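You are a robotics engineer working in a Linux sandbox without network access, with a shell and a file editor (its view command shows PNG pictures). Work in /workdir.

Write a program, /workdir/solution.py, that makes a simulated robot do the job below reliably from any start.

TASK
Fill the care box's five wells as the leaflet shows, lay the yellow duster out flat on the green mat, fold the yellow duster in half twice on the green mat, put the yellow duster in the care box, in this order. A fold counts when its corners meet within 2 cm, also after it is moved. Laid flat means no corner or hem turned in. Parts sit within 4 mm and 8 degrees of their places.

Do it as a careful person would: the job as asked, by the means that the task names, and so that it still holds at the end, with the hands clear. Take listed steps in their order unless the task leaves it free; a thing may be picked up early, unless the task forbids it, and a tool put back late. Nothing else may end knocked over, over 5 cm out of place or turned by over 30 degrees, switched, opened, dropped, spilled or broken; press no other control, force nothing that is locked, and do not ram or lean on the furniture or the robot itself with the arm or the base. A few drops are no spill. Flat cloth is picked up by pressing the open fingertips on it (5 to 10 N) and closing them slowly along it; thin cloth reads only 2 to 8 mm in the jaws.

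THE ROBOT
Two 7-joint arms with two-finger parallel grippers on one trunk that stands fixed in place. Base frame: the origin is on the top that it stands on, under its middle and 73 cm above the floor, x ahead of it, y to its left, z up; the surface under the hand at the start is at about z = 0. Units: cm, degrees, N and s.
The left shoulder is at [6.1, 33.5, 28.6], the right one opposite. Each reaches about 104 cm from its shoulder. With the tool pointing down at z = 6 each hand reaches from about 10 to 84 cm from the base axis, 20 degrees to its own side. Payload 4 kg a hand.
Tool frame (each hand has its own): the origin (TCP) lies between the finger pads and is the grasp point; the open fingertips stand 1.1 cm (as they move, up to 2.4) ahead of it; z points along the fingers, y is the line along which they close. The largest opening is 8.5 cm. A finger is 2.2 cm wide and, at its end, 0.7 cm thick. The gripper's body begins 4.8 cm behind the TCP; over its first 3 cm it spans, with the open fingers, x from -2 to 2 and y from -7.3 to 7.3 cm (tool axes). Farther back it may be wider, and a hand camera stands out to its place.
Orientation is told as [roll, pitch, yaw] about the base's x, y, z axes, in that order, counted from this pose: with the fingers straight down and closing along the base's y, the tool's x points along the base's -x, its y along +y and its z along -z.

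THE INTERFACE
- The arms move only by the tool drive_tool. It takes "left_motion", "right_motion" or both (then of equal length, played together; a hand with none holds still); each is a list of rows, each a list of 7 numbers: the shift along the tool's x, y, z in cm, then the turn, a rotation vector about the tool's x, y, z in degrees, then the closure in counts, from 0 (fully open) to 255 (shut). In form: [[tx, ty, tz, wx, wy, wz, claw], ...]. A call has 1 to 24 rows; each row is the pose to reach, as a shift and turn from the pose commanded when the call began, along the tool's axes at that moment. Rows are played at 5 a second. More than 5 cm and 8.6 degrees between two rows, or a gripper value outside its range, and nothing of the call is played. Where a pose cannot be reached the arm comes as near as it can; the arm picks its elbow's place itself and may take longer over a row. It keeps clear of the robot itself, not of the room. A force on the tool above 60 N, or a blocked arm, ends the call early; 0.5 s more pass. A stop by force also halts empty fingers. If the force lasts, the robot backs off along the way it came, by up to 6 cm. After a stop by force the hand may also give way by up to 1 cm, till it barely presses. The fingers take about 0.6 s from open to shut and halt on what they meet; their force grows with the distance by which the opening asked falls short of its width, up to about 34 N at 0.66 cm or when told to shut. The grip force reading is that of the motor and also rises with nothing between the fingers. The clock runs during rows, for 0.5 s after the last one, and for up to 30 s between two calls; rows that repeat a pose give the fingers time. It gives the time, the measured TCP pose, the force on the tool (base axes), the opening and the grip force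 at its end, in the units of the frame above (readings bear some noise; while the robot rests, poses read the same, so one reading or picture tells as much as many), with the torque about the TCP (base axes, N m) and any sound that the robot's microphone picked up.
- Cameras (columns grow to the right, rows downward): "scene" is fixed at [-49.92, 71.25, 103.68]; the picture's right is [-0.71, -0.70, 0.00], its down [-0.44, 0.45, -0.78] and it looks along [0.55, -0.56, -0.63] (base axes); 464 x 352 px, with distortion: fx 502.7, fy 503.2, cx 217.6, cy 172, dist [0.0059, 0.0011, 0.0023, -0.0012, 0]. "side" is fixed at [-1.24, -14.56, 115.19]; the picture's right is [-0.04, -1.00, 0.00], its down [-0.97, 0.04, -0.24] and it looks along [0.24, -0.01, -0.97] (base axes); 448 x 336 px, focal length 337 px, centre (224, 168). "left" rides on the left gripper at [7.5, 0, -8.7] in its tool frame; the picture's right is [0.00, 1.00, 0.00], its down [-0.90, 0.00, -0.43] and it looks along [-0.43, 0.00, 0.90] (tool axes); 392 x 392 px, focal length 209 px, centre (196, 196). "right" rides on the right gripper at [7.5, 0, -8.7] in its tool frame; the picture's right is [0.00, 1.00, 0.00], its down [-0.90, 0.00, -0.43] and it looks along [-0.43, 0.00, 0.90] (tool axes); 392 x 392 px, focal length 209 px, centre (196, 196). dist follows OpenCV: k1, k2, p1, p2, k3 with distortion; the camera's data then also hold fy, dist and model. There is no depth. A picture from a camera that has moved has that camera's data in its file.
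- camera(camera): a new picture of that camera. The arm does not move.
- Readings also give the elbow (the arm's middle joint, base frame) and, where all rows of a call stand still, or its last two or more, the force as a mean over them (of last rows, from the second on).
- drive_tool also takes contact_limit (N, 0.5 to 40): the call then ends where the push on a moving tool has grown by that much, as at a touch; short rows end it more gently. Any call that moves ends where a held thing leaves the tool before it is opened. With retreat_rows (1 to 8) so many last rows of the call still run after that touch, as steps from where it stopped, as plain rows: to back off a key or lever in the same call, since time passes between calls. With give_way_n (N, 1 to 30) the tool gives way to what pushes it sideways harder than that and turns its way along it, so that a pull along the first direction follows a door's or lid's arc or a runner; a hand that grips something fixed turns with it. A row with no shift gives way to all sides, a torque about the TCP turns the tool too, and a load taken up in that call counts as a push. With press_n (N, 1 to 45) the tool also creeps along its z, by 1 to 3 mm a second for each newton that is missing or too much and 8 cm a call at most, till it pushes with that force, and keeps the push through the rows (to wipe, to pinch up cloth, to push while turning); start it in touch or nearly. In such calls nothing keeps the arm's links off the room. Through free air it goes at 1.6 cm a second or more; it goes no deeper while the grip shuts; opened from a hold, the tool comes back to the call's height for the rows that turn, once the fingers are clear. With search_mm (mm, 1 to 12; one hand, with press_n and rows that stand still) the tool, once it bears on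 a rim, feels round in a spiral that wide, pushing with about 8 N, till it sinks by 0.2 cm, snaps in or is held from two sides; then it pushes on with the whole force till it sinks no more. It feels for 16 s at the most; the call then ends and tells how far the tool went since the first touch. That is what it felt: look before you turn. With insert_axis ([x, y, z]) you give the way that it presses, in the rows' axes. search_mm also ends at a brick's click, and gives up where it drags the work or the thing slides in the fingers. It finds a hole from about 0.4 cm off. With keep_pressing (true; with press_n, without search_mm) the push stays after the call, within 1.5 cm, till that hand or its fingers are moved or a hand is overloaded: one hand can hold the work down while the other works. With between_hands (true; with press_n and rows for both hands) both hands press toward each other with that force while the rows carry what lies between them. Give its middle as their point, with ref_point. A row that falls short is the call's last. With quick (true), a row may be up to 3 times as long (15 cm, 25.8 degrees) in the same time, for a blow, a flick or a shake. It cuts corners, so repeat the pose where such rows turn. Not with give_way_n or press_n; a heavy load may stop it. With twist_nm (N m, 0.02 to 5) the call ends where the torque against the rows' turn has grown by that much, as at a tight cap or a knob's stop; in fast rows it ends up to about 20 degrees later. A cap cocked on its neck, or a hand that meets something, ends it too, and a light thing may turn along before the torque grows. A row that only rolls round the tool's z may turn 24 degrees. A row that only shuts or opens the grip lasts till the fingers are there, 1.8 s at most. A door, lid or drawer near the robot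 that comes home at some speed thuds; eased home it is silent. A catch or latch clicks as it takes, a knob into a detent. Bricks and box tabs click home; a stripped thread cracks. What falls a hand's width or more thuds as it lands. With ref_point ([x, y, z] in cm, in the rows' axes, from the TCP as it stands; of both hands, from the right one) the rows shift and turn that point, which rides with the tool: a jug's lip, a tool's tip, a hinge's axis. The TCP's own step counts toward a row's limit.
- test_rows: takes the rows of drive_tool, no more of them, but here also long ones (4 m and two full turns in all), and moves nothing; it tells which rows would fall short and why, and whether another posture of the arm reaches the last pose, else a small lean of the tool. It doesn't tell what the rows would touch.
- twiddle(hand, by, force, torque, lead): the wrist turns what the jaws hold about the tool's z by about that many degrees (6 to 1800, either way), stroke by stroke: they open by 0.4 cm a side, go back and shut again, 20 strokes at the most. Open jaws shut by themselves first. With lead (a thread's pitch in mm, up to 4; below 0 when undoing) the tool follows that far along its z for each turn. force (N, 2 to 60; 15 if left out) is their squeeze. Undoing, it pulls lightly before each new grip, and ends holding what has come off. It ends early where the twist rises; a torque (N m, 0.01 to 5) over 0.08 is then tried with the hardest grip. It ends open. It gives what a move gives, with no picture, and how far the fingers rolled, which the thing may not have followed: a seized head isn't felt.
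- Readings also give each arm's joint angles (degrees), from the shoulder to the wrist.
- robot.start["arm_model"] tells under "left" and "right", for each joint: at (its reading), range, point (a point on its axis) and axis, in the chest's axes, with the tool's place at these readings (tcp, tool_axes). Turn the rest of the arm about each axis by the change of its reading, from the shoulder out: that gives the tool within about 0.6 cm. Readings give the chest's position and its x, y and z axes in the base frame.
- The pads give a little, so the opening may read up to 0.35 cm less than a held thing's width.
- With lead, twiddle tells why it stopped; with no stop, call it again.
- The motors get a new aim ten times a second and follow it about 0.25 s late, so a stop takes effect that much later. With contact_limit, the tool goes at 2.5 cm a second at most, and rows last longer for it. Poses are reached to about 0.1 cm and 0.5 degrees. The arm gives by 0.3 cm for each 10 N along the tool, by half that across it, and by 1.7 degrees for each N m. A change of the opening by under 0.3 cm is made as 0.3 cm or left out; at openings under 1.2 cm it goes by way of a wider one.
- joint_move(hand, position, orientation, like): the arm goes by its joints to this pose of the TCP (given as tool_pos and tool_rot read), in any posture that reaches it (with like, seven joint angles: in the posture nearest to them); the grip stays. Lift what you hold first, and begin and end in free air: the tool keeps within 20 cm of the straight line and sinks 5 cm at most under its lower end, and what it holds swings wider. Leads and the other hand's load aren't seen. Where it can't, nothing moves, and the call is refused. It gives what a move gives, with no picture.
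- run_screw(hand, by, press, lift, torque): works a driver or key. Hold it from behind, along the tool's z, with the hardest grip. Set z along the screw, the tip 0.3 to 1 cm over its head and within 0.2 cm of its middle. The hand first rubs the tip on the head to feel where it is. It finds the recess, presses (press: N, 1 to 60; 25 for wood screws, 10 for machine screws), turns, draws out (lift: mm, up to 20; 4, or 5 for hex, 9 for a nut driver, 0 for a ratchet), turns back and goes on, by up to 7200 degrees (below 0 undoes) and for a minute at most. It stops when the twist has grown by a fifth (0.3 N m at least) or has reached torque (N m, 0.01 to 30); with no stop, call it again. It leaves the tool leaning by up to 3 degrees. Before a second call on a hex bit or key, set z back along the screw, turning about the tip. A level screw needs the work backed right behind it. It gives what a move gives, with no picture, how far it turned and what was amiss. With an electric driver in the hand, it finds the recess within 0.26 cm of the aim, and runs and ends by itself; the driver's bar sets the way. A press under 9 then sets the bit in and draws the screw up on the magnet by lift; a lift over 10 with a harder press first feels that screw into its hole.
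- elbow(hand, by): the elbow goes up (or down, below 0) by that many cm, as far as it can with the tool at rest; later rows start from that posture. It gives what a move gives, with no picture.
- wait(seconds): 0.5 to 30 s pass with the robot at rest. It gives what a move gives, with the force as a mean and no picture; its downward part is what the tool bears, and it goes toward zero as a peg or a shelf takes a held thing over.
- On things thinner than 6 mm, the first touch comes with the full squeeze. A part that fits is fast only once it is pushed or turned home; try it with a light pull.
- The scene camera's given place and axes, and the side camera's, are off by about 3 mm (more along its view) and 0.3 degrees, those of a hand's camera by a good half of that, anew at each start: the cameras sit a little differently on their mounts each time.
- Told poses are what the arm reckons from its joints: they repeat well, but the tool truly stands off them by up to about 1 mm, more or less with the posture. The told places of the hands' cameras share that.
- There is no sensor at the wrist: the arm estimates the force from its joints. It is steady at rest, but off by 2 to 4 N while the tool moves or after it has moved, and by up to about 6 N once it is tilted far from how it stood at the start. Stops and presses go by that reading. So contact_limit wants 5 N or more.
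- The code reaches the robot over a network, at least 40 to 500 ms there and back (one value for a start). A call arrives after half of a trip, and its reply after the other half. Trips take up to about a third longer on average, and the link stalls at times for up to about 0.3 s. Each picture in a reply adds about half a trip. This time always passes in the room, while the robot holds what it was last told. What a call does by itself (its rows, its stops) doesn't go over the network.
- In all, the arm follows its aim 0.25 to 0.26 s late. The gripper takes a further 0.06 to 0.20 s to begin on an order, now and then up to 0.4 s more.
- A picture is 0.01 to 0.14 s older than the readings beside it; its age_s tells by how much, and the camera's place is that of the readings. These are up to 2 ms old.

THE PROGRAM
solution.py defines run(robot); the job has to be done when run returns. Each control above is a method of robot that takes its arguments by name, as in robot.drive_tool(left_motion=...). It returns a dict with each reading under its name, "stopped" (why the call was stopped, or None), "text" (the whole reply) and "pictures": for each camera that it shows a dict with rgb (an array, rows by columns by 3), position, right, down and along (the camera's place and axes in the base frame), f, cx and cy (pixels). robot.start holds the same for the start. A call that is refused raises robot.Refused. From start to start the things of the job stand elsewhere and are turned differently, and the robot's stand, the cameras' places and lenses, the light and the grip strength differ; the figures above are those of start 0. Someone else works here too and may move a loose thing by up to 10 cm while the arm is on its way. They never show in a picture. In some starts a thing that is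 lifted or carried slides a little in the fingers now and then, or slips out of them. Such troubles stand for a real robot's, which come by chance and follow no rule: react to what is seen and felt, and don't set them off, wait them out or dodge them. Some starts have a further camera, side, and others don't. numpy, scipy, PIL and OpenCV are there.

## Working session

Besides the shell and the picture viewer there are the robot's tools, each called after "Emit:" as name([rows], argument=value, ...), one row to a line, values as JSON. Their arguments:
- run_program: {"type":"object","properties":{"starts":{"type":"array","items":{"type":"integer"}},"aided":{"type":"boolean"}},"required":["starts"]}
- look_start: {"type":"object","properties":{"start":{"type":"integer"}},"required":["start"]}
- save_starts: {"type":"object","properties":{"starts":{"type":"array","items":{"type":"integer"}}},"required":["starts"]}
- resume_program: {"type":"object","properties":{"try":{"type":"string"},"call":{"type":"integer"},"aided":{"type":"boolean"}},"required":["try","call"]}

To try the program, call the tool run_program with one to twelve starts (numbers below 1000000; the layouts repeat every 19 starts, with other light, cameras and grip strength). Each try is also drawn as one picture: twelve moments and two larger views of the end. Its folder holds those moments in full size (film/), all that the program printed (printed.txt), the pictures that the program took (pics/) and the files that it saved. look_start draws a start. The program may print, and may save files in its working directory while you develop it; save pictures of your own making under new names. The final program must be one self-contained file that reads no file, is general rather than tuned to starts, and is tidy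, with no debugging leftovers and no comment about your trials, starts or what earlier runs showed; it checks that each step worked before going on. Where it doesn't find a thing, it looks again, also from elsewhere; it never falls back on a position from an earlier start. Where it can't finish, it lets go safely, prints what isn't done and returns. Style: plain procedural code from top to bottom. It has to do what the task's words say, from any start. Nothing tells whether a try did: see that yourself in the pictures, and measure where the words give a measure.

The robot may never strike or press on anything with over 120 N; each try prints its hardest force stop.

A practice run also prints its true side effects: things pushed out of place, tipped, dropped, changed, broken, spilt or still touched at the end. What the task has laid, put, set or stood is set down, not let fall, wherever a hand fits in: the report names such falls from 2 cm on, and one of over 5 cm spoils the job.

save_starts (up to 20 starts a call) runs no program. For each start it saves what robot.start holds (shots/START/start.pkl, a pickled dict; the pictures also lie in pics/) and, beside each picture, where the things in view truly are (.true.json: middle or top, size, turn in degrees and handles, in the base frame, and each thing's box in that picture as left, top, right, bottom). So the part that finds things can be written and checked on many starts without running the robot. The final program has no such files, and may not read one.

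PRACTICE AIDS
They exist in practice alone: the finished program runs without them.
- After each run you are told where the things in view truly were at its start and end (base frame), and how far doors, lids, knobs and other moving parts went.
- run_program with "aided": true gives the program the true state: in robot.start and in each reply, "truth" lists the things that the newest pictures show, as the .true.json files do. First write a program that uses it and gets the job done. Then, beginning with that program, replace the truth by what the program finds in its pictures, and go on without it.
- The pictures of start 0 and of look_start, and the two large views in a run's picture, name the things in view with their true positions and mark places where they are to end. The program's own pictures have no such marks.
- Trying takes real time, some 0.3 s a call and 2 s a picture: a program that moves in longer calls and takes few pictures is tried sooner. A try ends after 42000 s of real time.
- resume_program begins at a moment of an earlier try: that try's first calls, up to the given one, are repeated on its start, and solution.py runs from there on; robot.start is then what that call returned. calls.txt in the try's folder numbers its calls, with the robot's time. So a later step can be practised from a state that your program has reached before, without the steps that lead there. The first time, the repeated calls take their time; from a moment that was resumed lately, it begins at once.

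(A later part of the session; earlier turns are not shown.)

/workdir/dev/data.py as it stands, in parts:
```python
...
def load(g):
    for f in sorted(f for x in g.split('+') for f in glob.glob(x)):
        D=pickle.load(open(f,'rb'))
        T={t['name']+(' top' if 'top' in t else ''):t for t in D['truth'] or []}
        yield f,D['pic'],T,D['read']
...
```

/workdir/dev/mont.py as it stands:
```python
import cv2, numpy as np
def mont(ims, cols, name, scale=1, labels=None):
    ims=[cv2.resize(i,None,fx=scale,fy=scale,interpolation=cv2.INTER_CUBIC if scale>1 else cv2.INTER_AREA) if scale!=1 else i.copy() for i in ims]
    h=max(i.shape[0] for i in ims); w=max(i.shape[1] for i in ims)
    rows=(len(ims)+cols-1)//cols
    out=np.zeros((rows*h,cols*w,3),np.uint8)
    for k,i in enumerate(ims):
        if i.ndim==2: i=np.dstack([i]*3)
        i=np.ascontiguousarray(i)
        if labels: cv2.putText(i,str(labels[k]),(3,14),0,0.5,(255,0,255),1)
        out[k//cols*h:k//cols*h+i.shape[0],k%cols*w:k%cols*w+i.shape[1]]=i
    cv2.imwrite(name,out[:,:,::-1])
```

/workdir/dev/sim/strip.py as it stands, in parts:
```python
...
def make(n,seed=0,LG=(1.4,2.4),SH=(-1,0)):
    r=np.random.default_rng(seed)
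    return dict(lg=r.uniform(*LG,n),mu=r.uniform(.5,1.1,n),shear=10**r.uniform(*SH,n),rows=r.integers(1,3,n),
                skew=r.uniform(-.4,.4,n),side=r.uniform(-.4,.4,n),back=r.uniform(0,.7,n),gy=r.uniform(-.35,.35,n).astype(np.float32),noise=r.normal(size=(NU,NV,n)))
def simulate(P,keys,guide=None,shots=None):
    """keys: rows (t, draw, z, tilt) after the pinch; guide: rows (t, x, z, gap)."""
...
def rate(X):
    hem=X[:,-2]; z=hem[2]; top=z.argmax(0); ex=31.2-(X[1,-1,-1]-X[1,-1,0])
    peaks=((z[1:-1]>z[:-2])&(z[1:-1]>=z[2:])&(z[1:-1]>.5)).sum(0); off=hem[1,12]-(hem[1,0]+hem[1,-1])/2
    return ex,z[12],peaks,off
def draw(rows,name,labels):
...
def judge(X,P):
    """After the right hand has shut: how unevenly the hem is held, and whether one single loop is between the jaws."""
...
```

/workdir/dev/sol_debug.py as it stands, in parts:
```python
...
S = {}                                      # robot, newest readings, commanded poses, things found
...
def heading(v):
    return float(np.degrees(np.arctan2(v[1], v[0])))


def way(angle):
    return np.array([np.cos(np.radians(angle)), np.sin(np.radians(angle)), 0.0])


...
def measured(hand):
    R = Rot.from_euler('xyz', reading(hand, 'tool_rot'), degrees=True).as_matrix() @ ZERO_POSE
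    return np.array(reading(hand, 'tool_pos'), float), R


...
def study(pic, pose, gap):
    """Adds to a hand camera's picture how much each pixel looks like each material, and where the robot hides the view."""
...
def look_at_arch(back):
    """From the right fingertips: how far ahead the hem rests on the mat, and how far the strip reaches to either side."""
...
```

```bash
cd /workdir/dev/sim; cat > a4.py <<'E'
from strip import *
import time,sys,pickle
from multiprocessing import Pool
np.set_printoptions(precision=1,suppress=True,linewidth=200)
P=make(72,2,(0.9,1.35),(-.45,0.05)); o=np.argsort(P["lg"]); o=np.r_[tuple(o[k::6] for k in range(6))]; P={k:v[...,o] for k,v in P.items()}
def path(v):
    d1,z1,t1,d2,z2,t2,gap,gz=v
    return ([(0,0,0,0),(.4,0,.3,0),(.7,0,min(z1,2),0),(1.2,d1,z1,t1),(2,d2,z2,t2),(3.3,d2,z2,t2)],[(0,1.9,gz,gap),(2.2,1.9,gz,gap),(2.4,1.9,.7,gap),(3.1,1.9,.7,.9)])
def go(v,P=P):
    O,A,B=simulate(P,*path(v),shots=[.7,2.2,3.3]); g,u,pk,z=judge(B,P)
    return g.mean(),np.mean(u),(pk>1).mean(),np.median(z),rate(O)[0].mean(),rate(A)[0].mean(),np.abs(rate(A)[3]).mean(),np.median(A[0,-1,12]-(A[0,-1,7]+A[0,-1,17])/2),np.median((A[0,-1,7]+A[0,-1,17])/2+15.6),A,B
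if __name__=='__main__':
  C=[(0,5.5,8,2.2,5.5,8,6.5,1.2)]
  for d1,z1,d2,z2 in ((1.6,2,.6,7),(1.6,2,1.6,6.5),(1.6,2,0,7.5),(2.2,2,1,6.5),(1.2,2,1.2,5),(0,2,0,7),(1.5,.5,1,6.5)):
    for t2 in (-6,2):
      C.append((d1,z1,0,d2,z2,t2,5.6,1.2))
  C+=[(1.6,2,0,.6,7,-3,6.5,1.2),(1.6,2,0,.6,7,-3,4.6,1.2),(1.6,2,0,.6,7,-3,5.6,.9),(1.6,2,0,.6,7,-3,5.6,1.6),(1.6,2,-8,.6,7,-3,5.6,1.2)]
  t=time.time()
  with Pool(2) as p: R=p.map(go,C,1)
  print(time.time()-t); pickle.dump((C,R),open('r4.pkl','wb'))
  o=sorted(range(len(C)),key=lambda k:-R[k][0])
  for k in o: print('%2d'%k,np.array(C[k]),'good %.2f uneven %.2f multi %.2f z %.1f excess %.1f -> %.1f off %.2f top dx %.1f hem moved %.1f'%R[k][:9])
  draw([R[k][j] for k in [0]+o[:3] for j in (9,10)],'/workdir/v/a.png',[str(C[k]) for k in [0]+o[:3] for j in (9,10)])
E
OMP_NUM_THREADS=1 python3 a4.py
```

```text
118.70816588401794
10 [1.2 2.  0.  1.2 5.  2.  5.6 1.2] good 0.81 uneven 0.40 multi 0.14 z 2.8 excess 0.5 -> 3.7 off 0.55 top dx -1.1 hem moved 2.4
 2 [1.6 2.  0.  0.6 7.  2.  5.6 1.2] good 0.78 uneven 0.43 multi 0.19 z 3.0 excess 0.5 -> 4.8 off 0.69 top dx -1.6 hem moved 2.9
 5 [ 1.6  2.   0.   0.   7.5 -6.   5.6  1.2] good 0.76 uneven 0.38 multi 0.21 z 2.8 excess 0.5 -> 4.3 off 0.51 top dx -1.9 hem moved 2.5
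 8 [2.2 2.  0.  1.  6.5 2.  5.6 1.2] good 0.75 uneven 0.41 multi 0.19 z 3.0 excess 0.5 -> 4.8 off 0.85 top dx -1.4 hem moved 2.9
 9 [ 1.2  2.   0.   1.2  5.  -6.   5.6  1.2] good 0.75 uneven 0.41 multi 0.18 z 2.5 excess 0.5 -> 3.4 off 0.52 top dx -1.1 hem moved 2.2
17 [ 1.6  2.   0.   0.6  7.  -3.   5.6  0.9] good 0.75 uneven 0.44 multi 0.18 z 2.9 excess 0.5 -> 4.6 off 0.63 top dx -1.6 hem moved 2.8
18 [ 1.6  2.   0.   0.6  7.  -3.   5.6  1.6] good 0.75 uneven 0.42 multi 0.21 z 2.9 excess 0.5 -> 4.5 off 0.65 top dx -1.6 hem moved 2.7
 3 [ 1.6  2.   0.   1.6  6.5 -6.   5.6  1.2] good 0.74 uneven 0.37 multi 0.24 z 3.0 excess 0.5 -> 5.1 off 1.01 top dx -1.3 hem moved 3.2
 4 [1.6 2.  0.  1.6 6.5 2.  5.6 1.2] good 0.74 uneven 0.42 multi 0.25 z 3.3 excess 0.5 -> 5.5 off 1.10 top dx -1.2 hem moved 3.4
14 [1.5 0.5 0.  1.  6.5 2.  5.6 1.2] good 0.74 uneven 0.41 multi 0.21 z 2.9 excess 0.1 -> 4.8 off 0.85 top dx -1.4 hem moved 2.9
16 [ 1.6  2.   0.   0.6  7.  -3.   4.6  1.2] good 0.74 uneven 0.42 multi 0.21 z 2.8 excess 0.5 -> 4.6 off 0.55 top dx -1.7 hem moved 2.8
19 [ 1.6  2.  -8.   0.6  7.  -3.   5.6  1.2] good 0.74 uneven 0.39 multi 0.22 z 2.8 excess 0.5 -> 4.5 off 0.70 top dx -1.7 hem moved 2.8
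 1 [ 1.6  2.   0.   0.6  7.  -6.   5.6  1.2] good 0.72 uneven 0.40 multi 0.22 z 2.8 excess 0.5 -> 4.4 off 0.66 top dx -1.6 hem moved 2.7
 7 [ 2.2  2.   0.   1.   6.5 -6.   5.6  1.2] good 0.72 uneven 0.34 multi 0.21 z 2.8 excess 0.5 -> 4.4 off 0.80 top dx -1.5 hem moved 2.7
 6 [1.6 2.  0.  0.  7.5 2.  5.6 1.2] good 0.71 uneven 0.35 multi 0.26 z 3.2 excess 0.5 -> 4.7 off 0.55 top dx -1.8 hem moved 2.7
12 [0.  2.  0.  0.  7.  2.  5.6 1.2] good 0.71 uneven 0.42 multi 0.24 z 2.8 excess 0.5 -> 4.2 off 0.37 top dx -1.7 hem moved 2.4
13 [ 1.5  0.5  0.   1.   6.5 -6.   5.6  1.2] good 0.71 uneven 0.37 multi 0.18 z 2.8 excess 0.1 -> 4.4 off 0.80 top dx -1.5 hem moved 2.8
15 [ 1.6  2.   0.   0.6  7.  -3.   6.5  1.2] good 0.69 uneven 0.39 multi 0.26 z 2.9 excess 0.5 -> 4.5 off 0.65 top dx -1.6 hem moved 2.7
11 [ 0.   2.   0.   0.   7.  -6.   5.6  1.2] good 0.62 uneven 0.27 multi 0.22 z 2.7 excess 0.5 -> 3.7 off 0.31 top dx -1.7 hem moved 2.3
 0 [0.  5.5 8.  2.2 5.5 8.  6.5 1.2] good 0.50 uneven 0.48 multi 0.38 z 3.4 excess 0.5 -> 5.7 off 0.98 top dx -0.1 hem moved 3.4
```

View /workdir/v/a.png

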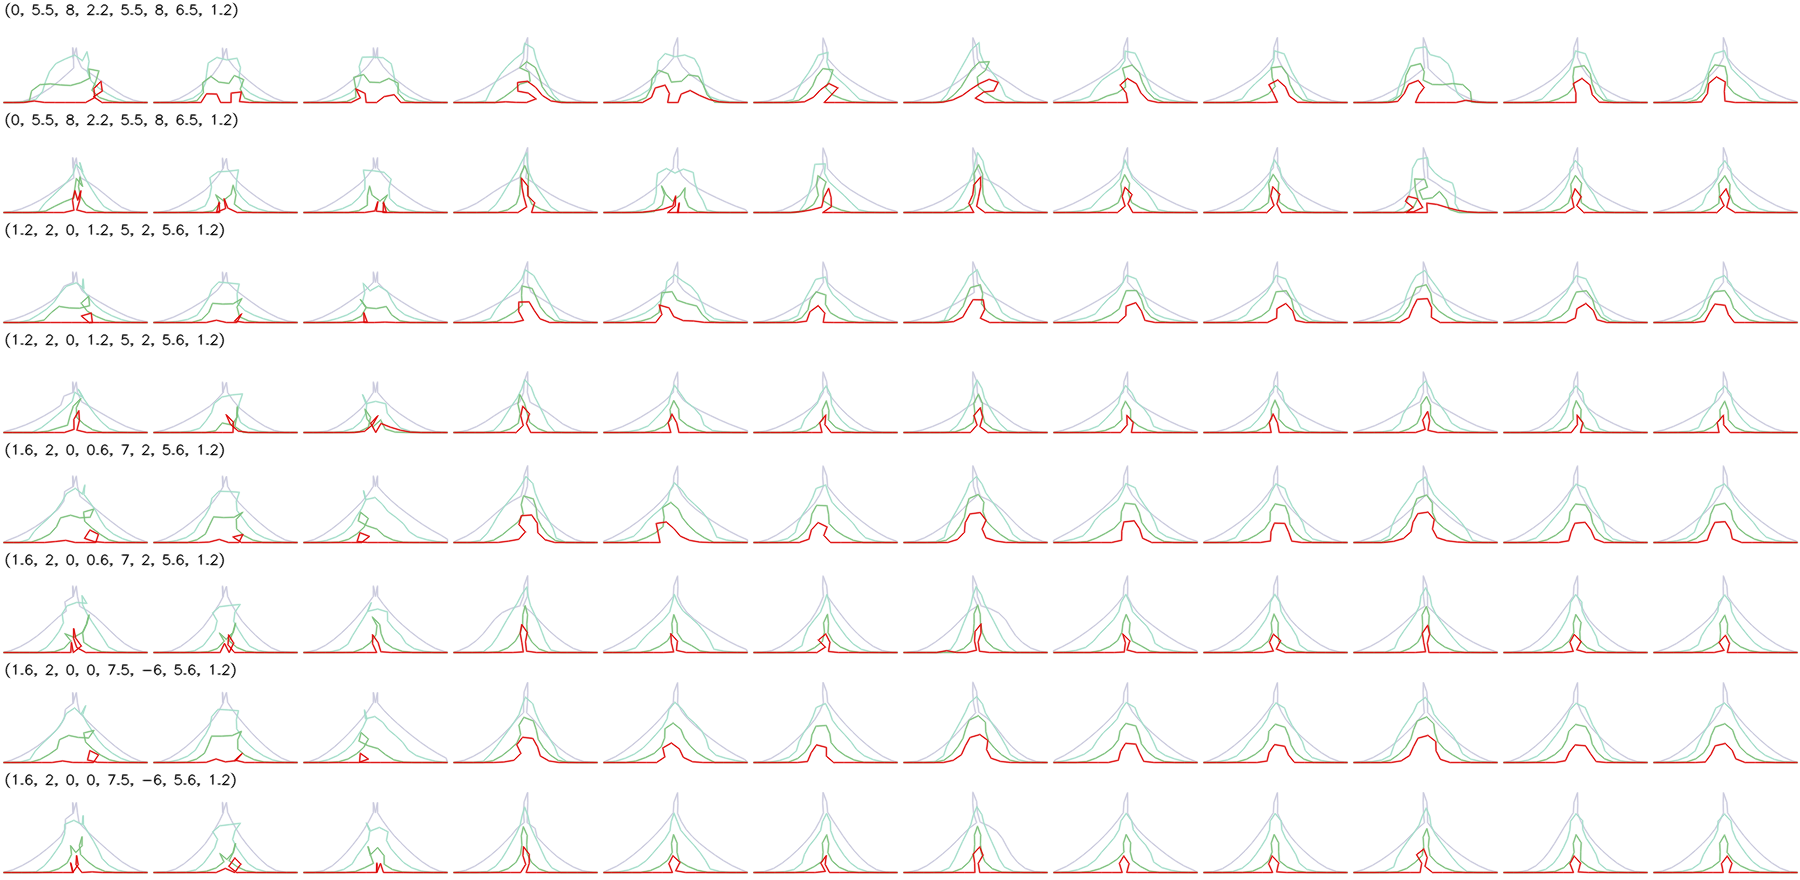

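```bash
cd /workdir/dev/sim; cat > a5.py <<'E'
from a4 import *
C,R=pickle.load(open('r4.pkl','rb'))
for k in (0,10,4,2):
    A,B=R[k][9:]; g=judge(B,P)[0]; hem=(A[0,-1,7]+A[0,-1,17])/2
    print(C[k],'good cases: hem-row x relative to base, columns 7..12',np.median((A[0,-1,7:13]-hem)[:,g],axis=1),'z',np.median(A[2,-1,7:13][:,g],axis=1),'| shut x',np.median((B[0,-1,7:13]-hem)[:,g],axis=1),'z',np.median(B[2,-1,7:13][:,g],axis=1),'moved',np.median(hem[g])+15.6)
E
python3 a5.py; cd /workdir; cat > dev/t84.py <<'E'
exec(open('dev/t82.py').read().split('rows=[]')[0])
for dd in sorted(glob.glob('runs/067*')):
  fs=sorted(glob.glob(dd+'/p*.pkl'),key=lambda f:int(f.split('/p')[-1].split('_')[0]))
  for k,f in enumerate(fs):
    if not f.endswith('ridge_l.pkl') or not fs[k+1].endswith('_arch.pkl'): continue
    d=pickle.load(open(fs[k+1],'rb')); s.S['last']=d['read']; p,R=s.measured('right'); pic=s.study(d['pic'],(p,R),d['read']['right_finger_gap'])
    s.picture=lambda *a:pic; s.log=lambda *a:None
    print(dd,np.array(s.look_at_arch(-s.way(s.heading(R[:,0])))))
E
python3 dev/t84.py; cat dev/mock4.py | head -70
```

```text
(0, 5.5, 8, 2.2, 5.5, 8, 6.5, 1.2) good cases: hem-row x relative to base, columns 7..12 [ 0.  -0.  -0.1 -0.4 -0.7 -0.9] z [0.  0.  0.1 1.1 2.3 2.7] | shut x [ 0.3  0.2  0.  -0.3 -0.6 -1. ] z [0.  0.  0.  1.1 2.3 3.3] moved 3.499876
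(1.2, 2, 0, 1.2, 5, 2, 5.6, 1.2) good cases: hem-row x relative to base, columns 7..12 [ 0.  -0.1 -0.2 -0.5 -0.8 -1.1] z [0.  0.  0.  0.7 1.9 2.3] | shut x [ 0.3  0.1 -0.  -0.2 -0.6 -1. ] z [0.  0.  0.  0.  1.3 2.3] moved 2.4269981
(1.6, 2, 0, 1.6, 6.5, 2, 5.6, 1.2) good cases: hem-row x relative to base, columns 7..12 [ 0.1 -0.1 -0.3 -0.6 -1.  -1.3] z [0.  0.  0.2 1.4 2.4 2.8] | shut x [ 0.3  0.1 -0.1 -0.4 -0.9 -1.4] z [0.  0.  0.  1.  2.2 3.2] moved 3.4268951
(1.6, 2, 0, 0.6, 7, 2, 5.6, 1.2) good cases: hem-row x relative to base, columns 7..12 [ 0.1 -0.2 -0.4 -0.8 -1.3 -1.7] z [0.  0.  0.3 1.3 2.4 2.8] | shut x [ 0.4  0.1 -0.1 -0.4 -0.9 -1.5] z [0.  0.  0.  0.6 1.7 2.5] moved 2.9180737
runs/067_start123 [ -1.2 -13.7  13.6]
runs/067_start124 [ -1.1 -13.6  13.5]
runs/067_start125 [ -1.2 -13.2  13.3]
runs/067_start126 [ -1.1 -13.4  13.6]
runs/067_start127 [ -1.5 -14.5  13.2]
runs/067_start128 [  0.2 -13.8  12.8]
runs/067_start129 [ -1.4 -13.2  13.1]
runs/067_start130 [ -2.1 -13.7  11.7]
runs/067_start130 [ -1.7 -12.0  12.8]
runs/067_start131 [ -1.5 -12.7  13.7]
runs/067_start131 [ -1.4 -13.4  14.5]
runs/067_start132 [  0.4 -13.0  10.0]
runs/067_start133 [ -1.8 -12.8  13.2]
runs/067_start134 [ -1.5 -13.0  13.7]
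# folds and stow on ideal outlines
exec(open('/workdir/dev/mock3.py').read().split("if __name__=='__main__':\n    os.makedirs('/tmp/m3'")[0])
os.makedirs('/tmp/m3',exist_ok=True); os.chdir('/tmp/m3'); os.system('rm -f log.txt')
seen=set(); G['TWO_LAYERS']=0.15
_r=M3.reply
def rep(s,*a,**k):
    r=_r(s,*a,**k)
    for h in HANDS: r[h+'_finger_gap']=max(r[h+'_finger_gap'],.45)
    return r
M3.reply=rep
HEM=float(os.environ.get('HEM',-1.6)); G['look_at_arch']=lambda b:(HEM,*eval(os.environ.get("E","-13,13")))
for n in range(19):
    r=setup(n)
    if tuple(S['mat'][0]) in seen: continue
    seen.add(tuple(S['mat'][0])); log('====',n,S['mat'][0]); print('====',S['mat'][0]); S.update(trail=0)
    r.cloth=frame(on_mat(7.5,-3),0,15.6,31.2,.4,.25); o=fold_once(frame(on_mat(0,0),4,31,31,0,.25))['outline']
    r.cloth=frame(on_mat(4.6,0),0,15.6,15.6,.4,.25); o=fold_again(o)[0]["outline"]
    r.cloth=frame(in_box([3.1,0,0]),0,15.6,15.6,1.4,.25); trail(o,[in_box([3.1, y, z]) for y, z in ((10, 8), (0, 7), (-4, 4), (-6, 2.4))],'s')
```

```bash
cd /workdir; cat dev/t80.py; cat s/models.py; cat s/places.py; cat s/x3.py; cat dev/mock2.py
```

```text
from ld import *
r='068_start145'; s.S.update(gains={},parts={},seated=set(),mat=(np.array([39.5,33.5,0]),0.),box=(np.array([41,-3.5,0]),0.))
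def lb(n):
    p=ld(r,n); return s.study(s.balanced(p,'left' if glob.glob('/workdir/runs/%s/pics/%03d_left.png'%(r,n)) else 'right'),p['pose'],8.5)
lb(2);lb(3)
for n in (306,519,812):
    pic=lb(n); s.S['box']=s.find_box([pic]); print(n,s.S['box'])
    for name,k in (('jar',1),('bottle',0),('green pot',2)): print(name,np.round(s.rate(name,[pic],s.seat(name,k)+np.outer([0,2.2],np.eye(6)[2])),1).ravel(),end=' ')
    print()
for ns in ((519,530),(519,533),(812,823,826)):
    print(ns,s.find_part('green pot',[lb(n) for n in ns]),s.S['fit'])
# ---------------------------------------------------------------- finding the parts

def pot(colour):
    bands = [(0, 0, 'white'), (1, 0, 'white'), (1, 0.4, colour), (1, 0.8, 'white'), (1, 3.3, colour),
             (1, 4.0, 'white'), (1, 4.5, colour), (1, 5.6, colour), (0, 5.6, None)]
    return dict(size=(3.4, 3.4, 5.6), bare=3.25, colour=colour, profile=bands)


# For each part: its size, the height left bare under the fingertips when it is gripped, its telling
# colour, and its profile as (share of its width, height, material from there on).
PARTS = {
    'jar': dict(size=(4.8, 4.8, 4.8), bare=3.15, colour='gold', profile=[
        (0, 0, 'gold'), (1, 0, 'gold'), (1, 0.7, 'white'), (1, 2.4, 'gold'), (1, 4.8, 'gold'), (0, 4.8, None)]),
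    'bottle': dict(size=(3.6, 3.6, 10.6), bare=4.2, colour='amber', profile=[
        (0, 0, 'amber'), (1, 0, 'amber'), (1, 1.8, 'white'), (1, 5.3, 'amber'), (1, 6.6, 'amber'),
        (0.55, 8.9, 'black'), (0.55, 10.6, 'black'), (0, 10.6, None)]),
    'green pot': pot('sage'),
    'blue pot': pot('blue'),
    'cork': dict(size=(4.5, 2.4, 7.0), bare=4.4, colour='cork', profile=[
        (0, 0, 'cork'), (1, 0, 'cork'), (1, 7.0, 'cork'), (0, 7.0, None)]),
}


def section(name, step):
    """A part's cross-section: its corners, the middles of its sides and their normals, scaled by length."""
    a, b = PARTS[name]['size'][:2]
    corners = ring(ORIGIN, a / 2, 0, int(np.pi * a / step) + 1) if a == b else frame(ORIGIN, 0, a, b, 0, step)
    sides = np.roll(corners, -1, 0) - corners
    return corners, corners + sides / 2, np.cross(sides, UP)


def skin(name, step):
    """Patches of a part's surface about its middle: places, normals scaled by area, materials."""
    size, profile = PARTS[name]['size'], PARTS[name]['profile']
    places, normals, materials = [], [], []
    for (r0, z0, material), (r1, z1, _) in zip(profile, profile[1:]):
        count = int(np.ceil(np.hypot((r1 - r0) * size[1] / 2, z1 - z0) / step))
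        for f in (np.arange(count) + 0.5) / count:
            r = r0 + f * (r1 - r0)
            _, middles, outs = section(name, step / max(r, 0.3))
            places.append(r * middles + (z0 + f * (z1 - z0) - size[2] / 2) * UP)
            normals.append(((z1 - z0) * outs - (r1 - r0) * np.outer((middles * outs).sum(axis=1), UP)) * r / count)
            materials += [material] * len(middles)
    return np.vstack(places), np.vstack(normals), np.array(materials)


SKINS = {(name, step): skin(name, step) for name in PARTS for step in (0.8, 0.35)}


def part_axes(poses):
    """Axes of a part for each pose (x, y, z, heading, tilt, spin); its top points along the heading as it tilts."""
    return Rot.from_euler('ZYZ', np.atleast_2d(poses)[:, 3:], degrees=True).as_matrix()


def half_height(name, axes):
    size, up = np.array(PARTS[name]['size']), np.abs(axes[:, 2])
    if size[0] == size[1]:
        return (np.hypot(up[:, 0], up[:, 1]) * size[0] + up[:, 2] * size[2]) / 2
    return up @ size / 2


def resting(name, poses):
    """The poses with their heights set so that the part touches what is under it."""
    return np.column_stack([poses[:, :2], floor_under(poses) + half_height(name, part_axes(poses)), poses[:, 3:]])


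def rate(name, pics, poses, step=0.35):
    """For each guessed pose of a part: the area that looks right less the area that does not, and the area in view."""
    places, normals, materials = SKINS[name, step]
    axes = part_axes(poses).transpose(0, 2, 1)
    points, facing = poses[:, None, :3] + places @ axes, normals @ axes
    weights = np.where(materials == PARTS[name]['colour'], 1, 0.4) * (points[..., 2] > floor_under(poses)[:, None])
    gain, seen = np.zeros(len(poses)), np.zeros(len(poses))
    for pic in pics:
        ray, uv = pic['position'] - points, project(pic, points)
        area = np.maximum((ray * facing).sum(axis=2), 0) * pic['position'][2] ** 2 / np.maximum(ray[..., 2], 3) ** 3
        area *= sample(pic['open'], uv) * weights
        right = sum((area[:, materials == m] * sample(pic['maps'][m], uv[:, materials == m])).sum(axis=1)
                    for m in set(materials))
        whole = area.sum(axis=1)
        gain += np.maximum(2 * right - whole, -0.3 * whole)
        seen += whole
    return gain, seen


def find_part(name, pics, near=None, radius=14, share=0.2):
    """A part's pose as it stands, lies or leans; None if it is not in the pictures."""
    xs, ys = np.arange(-3, S['box'][0][0] + 10), np.arange(-66, S['mat'][0][1] + 12)
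    places, hint = grid(xs, ys, 0), 0
    places[:, 2] = floor_under(places) + 3.5
    for pic in pics:
        plan = sample(pic['maps'][PARTS[name]['colour']] * pic['open'], project(pic, places.reshape(len(xs), -1, 3)))
        hint = np.maximum(hint, blur(plan, 1.2) - blur(plan, 4))
    hint = hint.ravel() * (1 if near is None else np.hypot(*(places - near[:3])[:, :2].T) < radius)
    hint *= np.min([np.hypot(*(places - foot)[:, :2].T) for foot in (ORIGIN, *SHOULDER.values())], axis=0) > 6
    places = places[np.argsort(-hint)[:min(300, int((hint > 0.06).sum()))]]
    if not len(places):
        return None
    if name == 'cork':
        kinds = [[(a, tilt, spin) for a in range(0, 180, 20)] for tilt, spin in ((0, 0), (90, 0), (90, 90))]
    else:
        kinds = [[(0, 0, 0)], [(0, 180, 0)]] + [[(a + b, 90, 0) for a in range(0, 180, 30)] for b in (0, 180)]
    found = []
    for kind in kinds:
        poses = resting(name, np.array([[*p, *angles] for p in places for angles in kind]))
        pose = poses[np.argmax(rate(name, pics, poses, 0.8)[0])]
        pose, gain = climb(lambda guesses: rate(name, pics, resting(name, guesses))[0], pose,
                           [0.5, 0.5, 0, 8 * (len(kind) > 1), 0, 0], 4)
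        pose = resting(name, pose[None])[0]
        found.append((gain * (1 if pose[4] == 0 else 0.88), pose))
        if pose[4] == 90 and len(pics) > 1:
            pose, gain = climb(lambda guesses: rate(name, pics, guesses, 0.8)[0], pose, [0.6, 0.6, 0.6, 8, 10, 0], 3)
            if pose[2] - half_height(name, part_axes(pose))[0] > -0.5:
                found.append((0.76 * gain, pose))
    pose = max(found, key=lambda f: f[0])[1]
    gain, seen = rate(name, pics, pose[None])
    S['fit'] = (gain[0], gain[0] / (seen[0] + 1e-6), [round(f[0], 1) for f in found])  #D
    expected = near is not None and dist(pose, near) < 1
    return pose if gain[0] > max(2.5, (0.05 if expected else share) * seen[0]) and dist(pose, ORIGIN) > 5.5 else None


def part_edges(name, eye):
    """Points on the edges of a part as seen from eye, in its own axes, and the edges' directions."""
    size, profile = PARTS[name]['size'], np.array([p[:2] for p in PARTS[name]['profile'][1:-1]])
    corners, middles, outs = section(name, 0.15)
    front = ((eye - middles) * outs).sum(axis=1) > 0
    points, directions = [], []
    for r, z in profile:
        shown = front | (z == size[2])
        points.append(r * middles[shown] + (z - size[2] / 2) * UP)
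        directions.append(np.cross(UP, outs[shown]))
    levels = np.arange(0.1, size[2], 0.15)
    levels = levels[np.interp(levels, profile[:, 1], profile[:, 0]) == 1]
    for corner in corners[front != np.roll(front, 1)]:
        points.append(corner + np.outer(levels - size[2] / 2, UP))
        directions.append(np.tile(0.15 * UP, (len(levels), 1)))
    return np.vstack(points), np.vstack(directions)


def unspeckled(tone):
    """A picture's tone with the specks of cork wiped out, and a further channel that tells where they were."""
    def morph(image, kind, size):
        return cv2.morphologyEx(image, kind, np.ones((size, size)))

    rough = morph(morph(morph(tone[..., 2].copy(), cv2.MORPH_GRADIENT, 5), cv2.MORPH_CLOSE, 5), cv2.MORPH_OPEN, 15)
    return np.dstack([0.3 * morph(tone, cv2.MORPH_CLOSE, 9), 4 * np.clip(morph(rough, cv2.MORPH_ERODE, 5), 0.08, 0.3)])


def fit_held(name, pic, middle, axes, R):
    """Middle and axes of a part in the jaws of a tool with axes R, from its edges in the hand camera's picture."""
    def posed(guesses):
        spun = Rot.from_rotvec(np.outer(guesses[:, 3], R[:, 1]), degrees=True).as_matrix() @ axes
        return middle + guesses[:, :1] * np.cross(R[:, 1], UP) + guesses[:, 1:2] * R[:, 1] + guesses[:, 2:3] * UP, spun

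    plain = unspeckled(pic['tone']) if name == 'cork' else pic['tone']
    guess = np.zeros(4)
    for reach in (4, 2, 1):
        (m,), (A,) = posed(guess[None])
        points, directions = part_edges(name, (pic['position'] - m) @ A)
        uv = project(pic, m + points @ A.T)
        along = project(pic, m + (points + directions) @ A.T) - uv
        length = np.linalg.norm(along, axis=1)
        across = reach * along[:, ::-1] * [1, -1] / length[:, None]
        weights = length * sample(cv2.erode(pic['open'], np.ones((5, 5))), uv[None])[0]
        tone = blur(plain, 0.6 * reach)

        def score(guesses):
            ms, As = posed(guesses)
            uv = project(pic, ms[:, None] + points @ As.transpose(0, 2, 1))
            step = np.linalg.norm(sample(tone, uv + across) - sample(tone, uv - across), axis=2)
            return np.sqrt(step + 0.03) @ weights / weights.sum() - np.abs(guesses) @ [0.08, 0.06, 0.2, 0.03]

        guess = climb(score, guess, np.array([0.06, 0.06, 0.06, 0.8]) * reach, 3)[0]
    S['guess'] = guess  #D
    return [x[0] for x in posed(guess[None])]


# ---------------------------------------------------------------- finding the mat and the box

MAT_SIDE, MAT_TOP = 42.0, 0.2
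BOX_LENGTH, BOX_WIDTH, BOX_RIM, BOX_WALL = 28.0, 25.0, 3.6, 0.8
INSERT_WIDTH = 6.2
WELL_TOP, WELL_ROW = 3.0, -10.11            # height of the wells' mouths; their row, from the box's middle
WELLS = ((9.2, 1.9), (4.0, 2.5), (-1.2, 1.8), (-5.7, 1.8))     # place along the row, radius
SLOT = (-9.8, 4.7, 2.6)                  # place along the row, length, width
ORIGIN = np.zeros(3)


def placed(points, poses):
    """Points of a level thing for each pose (x, y, yaw[, rise])."""
    c, s = np.cos(np.radians(poses[:, 2:3])), np.sin(np.radians(poses[:, 2:3]))
    x, y, z = points.T
    return np.stack([poses[:, :1] + c * x - s * y, poses[:, 1:2] + s * x + c * y, z + poses[:, 3:].sum(1, keepdims=True)], -1)


def grid(xs, ys, z):
    return np.array([[x, y, z] for x in xs for y in ys], float)


def search_table(pics, material, inside, outside):
    """The pose (x, y, yaw) at which the points inside show the material and those outside do not, and how well."""
    points = np.vstack([inside, outside])
    signs = np.concatenate([np.full(len(inside), 1 / len(inside)), np.full(len(outside), -1 / len(outside))]) / 2
    votes = [blur((2 * pic['maps'][material] - 1) * pic['open'], 1.5) for pic in pics]

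    def score(poses):
        world = placed(points, poses)
        return np.clip(sum(sample(v, project(pic, world)) for pic, v in zip(pics, votes)), -1, 1) @ signs

    poses = np.array([[x, y, a] for x in range(16, 66, 3) for y in range(-60, 62, 3) for a in range(-36, 37, 12)], float)
    return max((climb(score, pose, [1.5, 1.5, 4], 4) for pose in poses[np.argsort(-score(poses))[:4]]), key=lambda r: r[1])


def sides_of(loop):
    """The middles of a loop's sides and their outward directions."""
    outs = np.cross(np.roll(loop, -1, 0) - loop, UP)
    return (loop + np.roll(loop, -1, 0)) / 2, outs / np.linalg.norm(outs, axis=1, keepdims=True)


def fit_edges(pic, tint, edges, pose, step, hidden=False):
    """Shifts a level thing (x, y, yaw, rise) till the tint grows across its edges. Returns its pose and the contrast."""
    points, across = edges
    pose = np.array(pose, float)
    free = cv2.erode(pic['open'] * ~np.asarray(hidden), np.ones((7, 7)), borderValue=0)
    weights = sample(free, project(pic, placed(points, pose[None])))[0]
    pixel = np.linalg.norm(at(pose, 0) - pic['position']) / pic['f']
    for reach in (step, step / 2, 0):
        image = blur(pic['tone'] @ np.float32(tint), max(0.6 * reach / pixel, 0.3))
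        gap = max(reach, pixel) * across

        def score(poses):
            a, b = (sample(image, project(pic, placed(points + s * gap, poses))) for s in (1, -1))
            return np.tanh(3 * (a - b)) @ weights / max(weights.sum(), 1)

        size = max(reach / 2, 0.06)
        pose, contrast = climb(score, pose, [size, size, 2 * size, size * (reach < step)], 3)
    return pose, contrast


def clearest(pics, pose):
    """The picture that shows a place best."""
    return min(pics, key=lambda pic: np.linalg.norm(project(pic, at(pose, 0)) - [pic['cx'], 0.6 * pic['cy']]))


def find_mat(pics):
    inside = np.vstack([frame(ORIGIN, 0, side, side, MAT_TOP, 4) for side in (MAT_SIDE - 3, MAT_SIDE / 2)])
    pose, fit = search_table(pics, 'green', inside, frame(ORIGIN, 0, MAT_SIDE + 3, MAT_SIDE + 3, MAT_TOP, 4))
    points, outs = sides_of(frame(ORIGIN, 0, MAT_SIDE, MAT_SIDE, MAT_TOP))
    pose = fit_edges(clearest(pics, pose), [-1, 1, 0], (points, -outs), [*pose, 0], 0.8)[0]
    return (at(pose, 0), float(pose[2])) if fit > 0.55 else None


def floor_under(points):
    """Height of what lies under points: the table, the mat, the box's floor or its insert."""
    z = np.zeros(len(points))
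    for (centre, yaw), low, high, top in ((S['mat'], (-21, -21), (21, 21), MAT_TOP), (S['box'], (-14, -12.5), (14, 12.5), BOX_WALL),
                                          (S['box'], (-14, -12.5), (-7, 12.5), WELL_TOP)):
        local = (points[:, :2] - centre[:2]) @ turn(UP, yaw)[:2, :2]
        z[((local > low) & (local < high)).all(axis=1)] = top
    return z


def fit_box(pic, pose, step, hidden=False):
    """The box's pose (x, y, yaw, rise) from where its pale wood meets the table and the dark insert, and from the wells."""
    eye = (pic['position'] - at(pose, 0)) @ turn(UP, pose[2])
    wall, facing = sides_of(frame(ORIGIN, 0, BOX_LENGTH, BOX_WIDTH, BOX_RIM, 0.8))
    wall[((eye - wall) * facing).sum(axis=1) > 0, 2] = 0
    insert, outs = sides_of(frame([WELL_ROW, 0], 0, INSERT_WIDTH, BOX_WIDTH - 2 * BOX_WALL, WELL_TOP, 0.6))
    beyond = ((eye - insert) * outs).sum(axis=1) > 0
    insert[beyond, 2] = np.where(outs[beyond, 0] > 0.5, BOX_WALL, BOX_RIM)
    mouths = [ring([WELL_ROW, along], radius, WELL_TOP, 40) for along, radius in WELLS]
    mouths.append(frame([WELL_ROW, SLOT[0]], 0, *SLOT[1:], WELL_TOP, 0.3))
    edges = [(wall, -facing), (insert, outs)] + [sides_of(mouth) for mouth in mouths]
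    return fit_edges(pic, [0.5, 0.5, 0], [np.vstack(e) for e in zip(*edges)], [*pose[:3], 0], step, hidden)


def find_box(pics):
    inside = np.vstack([grid(range(-5, 13, 4), range(-10, 11, 4), 1.5),
                        frame(ORIGIN, 0, BOX_LENGTH - BOX_WALL, BOX_WIDTH - BOX_WALL, BOX_RIM, 4)])
    outside = np.vstack([grid((-11.5, -8.5), range(-10, 11, 2), WELL_TOP),
                         frame(ORIGIN, 0, BOX_LENGTH + 4, BOX_WIDTH + 4, 2, 3)])
    pose, fit = search_table(pics, 'wood', inside, outside)
    pose = fit_box(clearest(pics, pose), pose, 0.7)[0]
    return (at(pose, 0), float(pose[2])) if fit > 0.4 else None




fill_all_wells = fill_wells


def fill_wells():
    if not AIDED():
        return fill_all_wells()
    first_look()
    for hand, y in (('right', -25), ('left', 15)):
        pose = eye_pose(hand, np.array([31, y, 46]), 0)
        if not repose(hand, pose):
            park(other(hand))
            repose(hand, pose)
"""kinematic stand-in with crude rendering of box and parts"""
import sys, os, pickle, json, time, numpy as np, cv2
G={'__name__':'sol'}; exec(compile(open('/workdir/solution.py').read(),'/workdir/solution.py','exec'),G); globals().update({k:v for k,v in G.items() if not k.startswith('__')})
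class Refused(Exception): pass
COL=dict(white=(225,220,210),gold=(200,160,50),amber=(150,75,25),black=(45,45,48),sage=(125,165,150),blue=(90,115,170))
class Mock:
    Refused=Refused
    def __init__(s,n,slip):
        s.start=pickle.load(open(f'/workdir/shots/{n%19}/start.pkl','rb')); s.rng=np.random.default_rng(n); s.slip=slip
        T={}
        for c in s.start['pictures']:
            for t in json.load(open(f'/workdir/shots/{n%19}/pics/000_{c}.true.json'))['things']: T[t['name']+str('top' in t)]=t
        s.mat=np.array(T['green matTrue']['top']); s.box=at(T['care boxFalse']['centre'],0)
        s.parts={k:[np.array(T[v+'False']['centre']),turn(UP,T[v+'False']['yaw']+90)] for k,v in NAMES.items()}
        s.pose={h:(np.array(s.start[h+'_tool_pos']),Rot.from_euler('xyz',s.start[h+'_tool_rot'],degrees=True).as_matrix()@ZERO_POSE) for h in HANDS}
        s.t=0; s.gap={h:8.5 for h in HANDS}; s.held=None; s.skin={k:skin(k,0.07) for k in PARTS}
        s.col={k:np.array([COL.get(m) or np.array((200,160,115))*(.45+.8*(hash(tuple((p*5).astype(int)))%97/97)) for p,m in zip(v[0],v[2])]).clip(0,255) for k,v in s.skin.items()}
    def truth(s):
        return [dict(name=NAMES[k],centre=m.round(2),yaw=round(heading(A[:,0])),tilt=round(np.degrees(np.arccos(np.clip(A[2,2],-1,1))))) for k,(m,A) in s.parts.items()]+[dict(name='care box',centre=s.box)]
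    def reply(s,stop=None,text=''):
        r=dict(s.start,clock=s.t,pictures={},stopped=stop,text=text,truth=s.truth())
        for h,(p,R) in s.pose.items():
            r[h+'_tool_pos']=p.round(2).tolist(); r[h+'_tool_rot']=Rot.from_matrix(R@ZERO_POSE).as_euler('xyz',degrees=True).tolist(); r[h+'_finger_gap']=s.gap[h]; r[h+'_joint angles']=posture(h,p,R)[0]
        return r
    def floor(s,m,A,k):
        foot=m-A[:,2]*np.sign(A[2,2])*PARTS[k]['size'][2]/2; l=foot-s.box
        if abs(l[0]+10.1)<4 and abs(l[1])<12.5: return .8 if min(np.hypot(l[0]-WELL_ROW,l[1]-w[0]) for w in (*WELLS,SLOT))<.11 else 3.0
        return .2 if np.abs(m-s.mat)[:2].max()<21 else .8 if abs(l[0])<14 and abs(l[1])<12.5 else 0
    def drive_tool(s,left_motion=None,right_motion=None,**kw):
        stop=None
        for h,m in(('left',left_motion),('right',right_motion)):
            if m is None: continue
            m=np.array(m); assert 1<=len(m)<=24 and m[:,6].min()>=0 and m[:,6].max()<=255
            p,R=s.pose[h]; prev=np.zeros(7)
            for row in m:
                assert np.linalg.norm(row[:3]-prev[:3])<=5,(h,row,prev)
                assert np.degrees((Rot.from_rotvec(prev[3:6],degrees=True).inv()*Rot.from_rotvec(row[3:6],degrees=True)).magnitude())<=8.6,(h,row,prev)
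                prev=row; s.t+=.2
                RR=R@Rot.from_rotvec(row[3:6],degrees=True).as_matrix(); pp=p+R@row[:3]
                if not 25<posture(h,pp,RR)[1]<73: print('reach',h,pp.round(1),'t',s.t)
                s.pose[h]=(pp,RR); s.gap[h]=float(np.interp(row[6],[0,100,126.5,229],[8.52,5.24,4.17,0]))
                if row[6]>250 and s.held is None:
                    for k,(c,A) in s.parts.items():
                        o=(c-pp)@RR
                        if np.linalg.norm(o)<3.6 and abs(o[1])<1: s.held=(h,k,o*[1,0,1],RR.T@A,np.abs(RR[:,1]@A).argmax()); s.t0=s.t; s.drop=s.slip>0 and s.rng.random()<.5
                if s.held and s.held[0]==h:
                    _,k,o,rel,ax=s.held; c,A=s.parts[k]=[pp+RR@o,RR@rel]; under=s.floor(c,A,k)+half_height(k,A[None])[0]-c[2]
                    if row[6]<220: s.held=None; c[2]+=under; under<-1 and print('FALL',k,under); continue
                    s.gap[h]=PARTS[k]['size'][ax]
                    if under>.1 and 'contact_limit' in kw: stop='touch'; break
                    if under>.3: print('RAM',k,under)
                    if s.drop and s.t>s.t0+2.2:
                        s.slip-=1; s.held=None; s.gap[h]=0; stop='left the tool'
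                        A=part_axes(np.array([0,0,0,s.rng.uniform(0,360),s.rng.choice([90,90,90,90,180]),s.rng.choice([0,90])]))[0]
                        c=c+s.rng.normal(0,1.5,3); c[2]=s.floor(c,A,k)+half_height(k,A[None])[0]; s.parts[k]=[c,A]; print('slip',k,c.round(1),A[:,2].round(1)); break
        s.t+=.9
        return s.reply(stop)
    def joint_move(s,hand,position,orientation,like=None):
        s.pose[hand]=(np.array(position),Rot.from_euler('xyz',orientation,degrees=True).as_matrix()@ZERO_POSE); s.t+=8
        return s.reply()
    def test_rows(s,**kw):
        assert all(len(v)<=24 for v in kw.values()); return dict(text='')
    def wait(s,seconds): s.t+=seconds; return s.reply()
    def camera(s,camera):
        s.t+=.3; p,R=s.pose[camera]
        pic=dict(position=p+R@EYE,right=R[:,1],down=R@[-.903,0,-.429],along=R@[-.429,0,.903],f=209.4,cx=196.,cy=196.)
        im=np.zeros((392,392,3),np.uint8); im[:]=(110,85,80)
        def draw(P,col):
            P=P[(P-pic['position'])@pic['along']>2]
            if len(P)>2: cv2.fillConvexPoly(im,cv2.convexHull(((project(pic,P)-.5)*16).astype(np.int32)),col,cv2.LINE_8,4)
        draw(frame(s.mat,0,42,42,.2),(70,125,100))
        draw(np.vstack([frame(s.box,0,28,25,z) for z in (0,3.6)]),(225,190,145))
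        draw(frame(s.box+[WELL_ROW,0,0],0,6.2,23.4,3),(100,75,70))
        for a,r in WELLS: draw(ring(s.box+[WELL_ROW,a,0],r,3,40),(50,38,30))
        draw(frame(s.box+[WELL_ROW,SLOT[0],0],0,*SLOT[1:],3),(50,38,30))
        for y,c in ((-18,(70,150,120)),(-20.5,(60,90,160))): draw(s.box+[20,y,14]+ring(ORIGIN,1.2,0)[:,[2,0,1]],c)
        if hasattr(s,'cloth'): draw(s.cloth,(215,175,40))
        P=np.vstack([m+s.skin[k][0]@A.T for k,(m,A) in s.parts.items()]); C=np.vstack([s.col[k] for k in s.parts])
        ok=~((np.abs(P-s.box-[WELL_ROW,0,0])<[3,12,3]).all(1)); P,C=P[ok],C[ok]
        d=(P-pic['position'])@pic['along']; o=np.argsort(-d); o=o[d[o]>2]; uv=np.floor(project(pic,P[o])).astype(int); ok=((uv>=0)&(uv<391)).all(1); o=o[ok]; uv=uv[ok]
        front=np.vstack([s.skin[k][1]@A.T for k,(m,A) in s.parts.items()])[~((np.abs(np.vstack([m+s.skin[k][0]@A.T for k,(m,A) in s.parts.items()])-s.box-[WELL_ROW,0,0])<[3,12,3]).all(1))]
        f=(front[o]*(pic['position']-P[o])).sum(1)>0; o=o[f]; uv=uv[f]
        lay=np.zeros_like(im); lay[uv[:,1],uv[:,0]]=C[o]; full=cv2.morphologyEx(lay,cv2.MORPH_CLOSE,np.ones((3,3))); lay=np.where(lay.any(2,keepdims=True),lay,full)
        pic['rgb']=cv2.GaussianBlur(np.where(lay.any(2,keepdims=True),lay,im),(0,0),.6)
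        return dict(pictures={camera:pic},truth=s.truth(),stopped=None)
if __name__=='__main__':
    n=int(sys.argv[1]); d=f'/tmp/mock/start{n}'; os.system(f'rm -rf {d}; mkdir -p {d}'); os.chdir(d)
    r=Mock(n,int(sys.argv[2])); t0=time.time(); begin(r); fill_wells(); print(n,'done',round(r.t),'cpu',round(time.time()-t0),{k:(m-r.box).round(1).tolist() for k,(m,A) in r.parts.items()})
```

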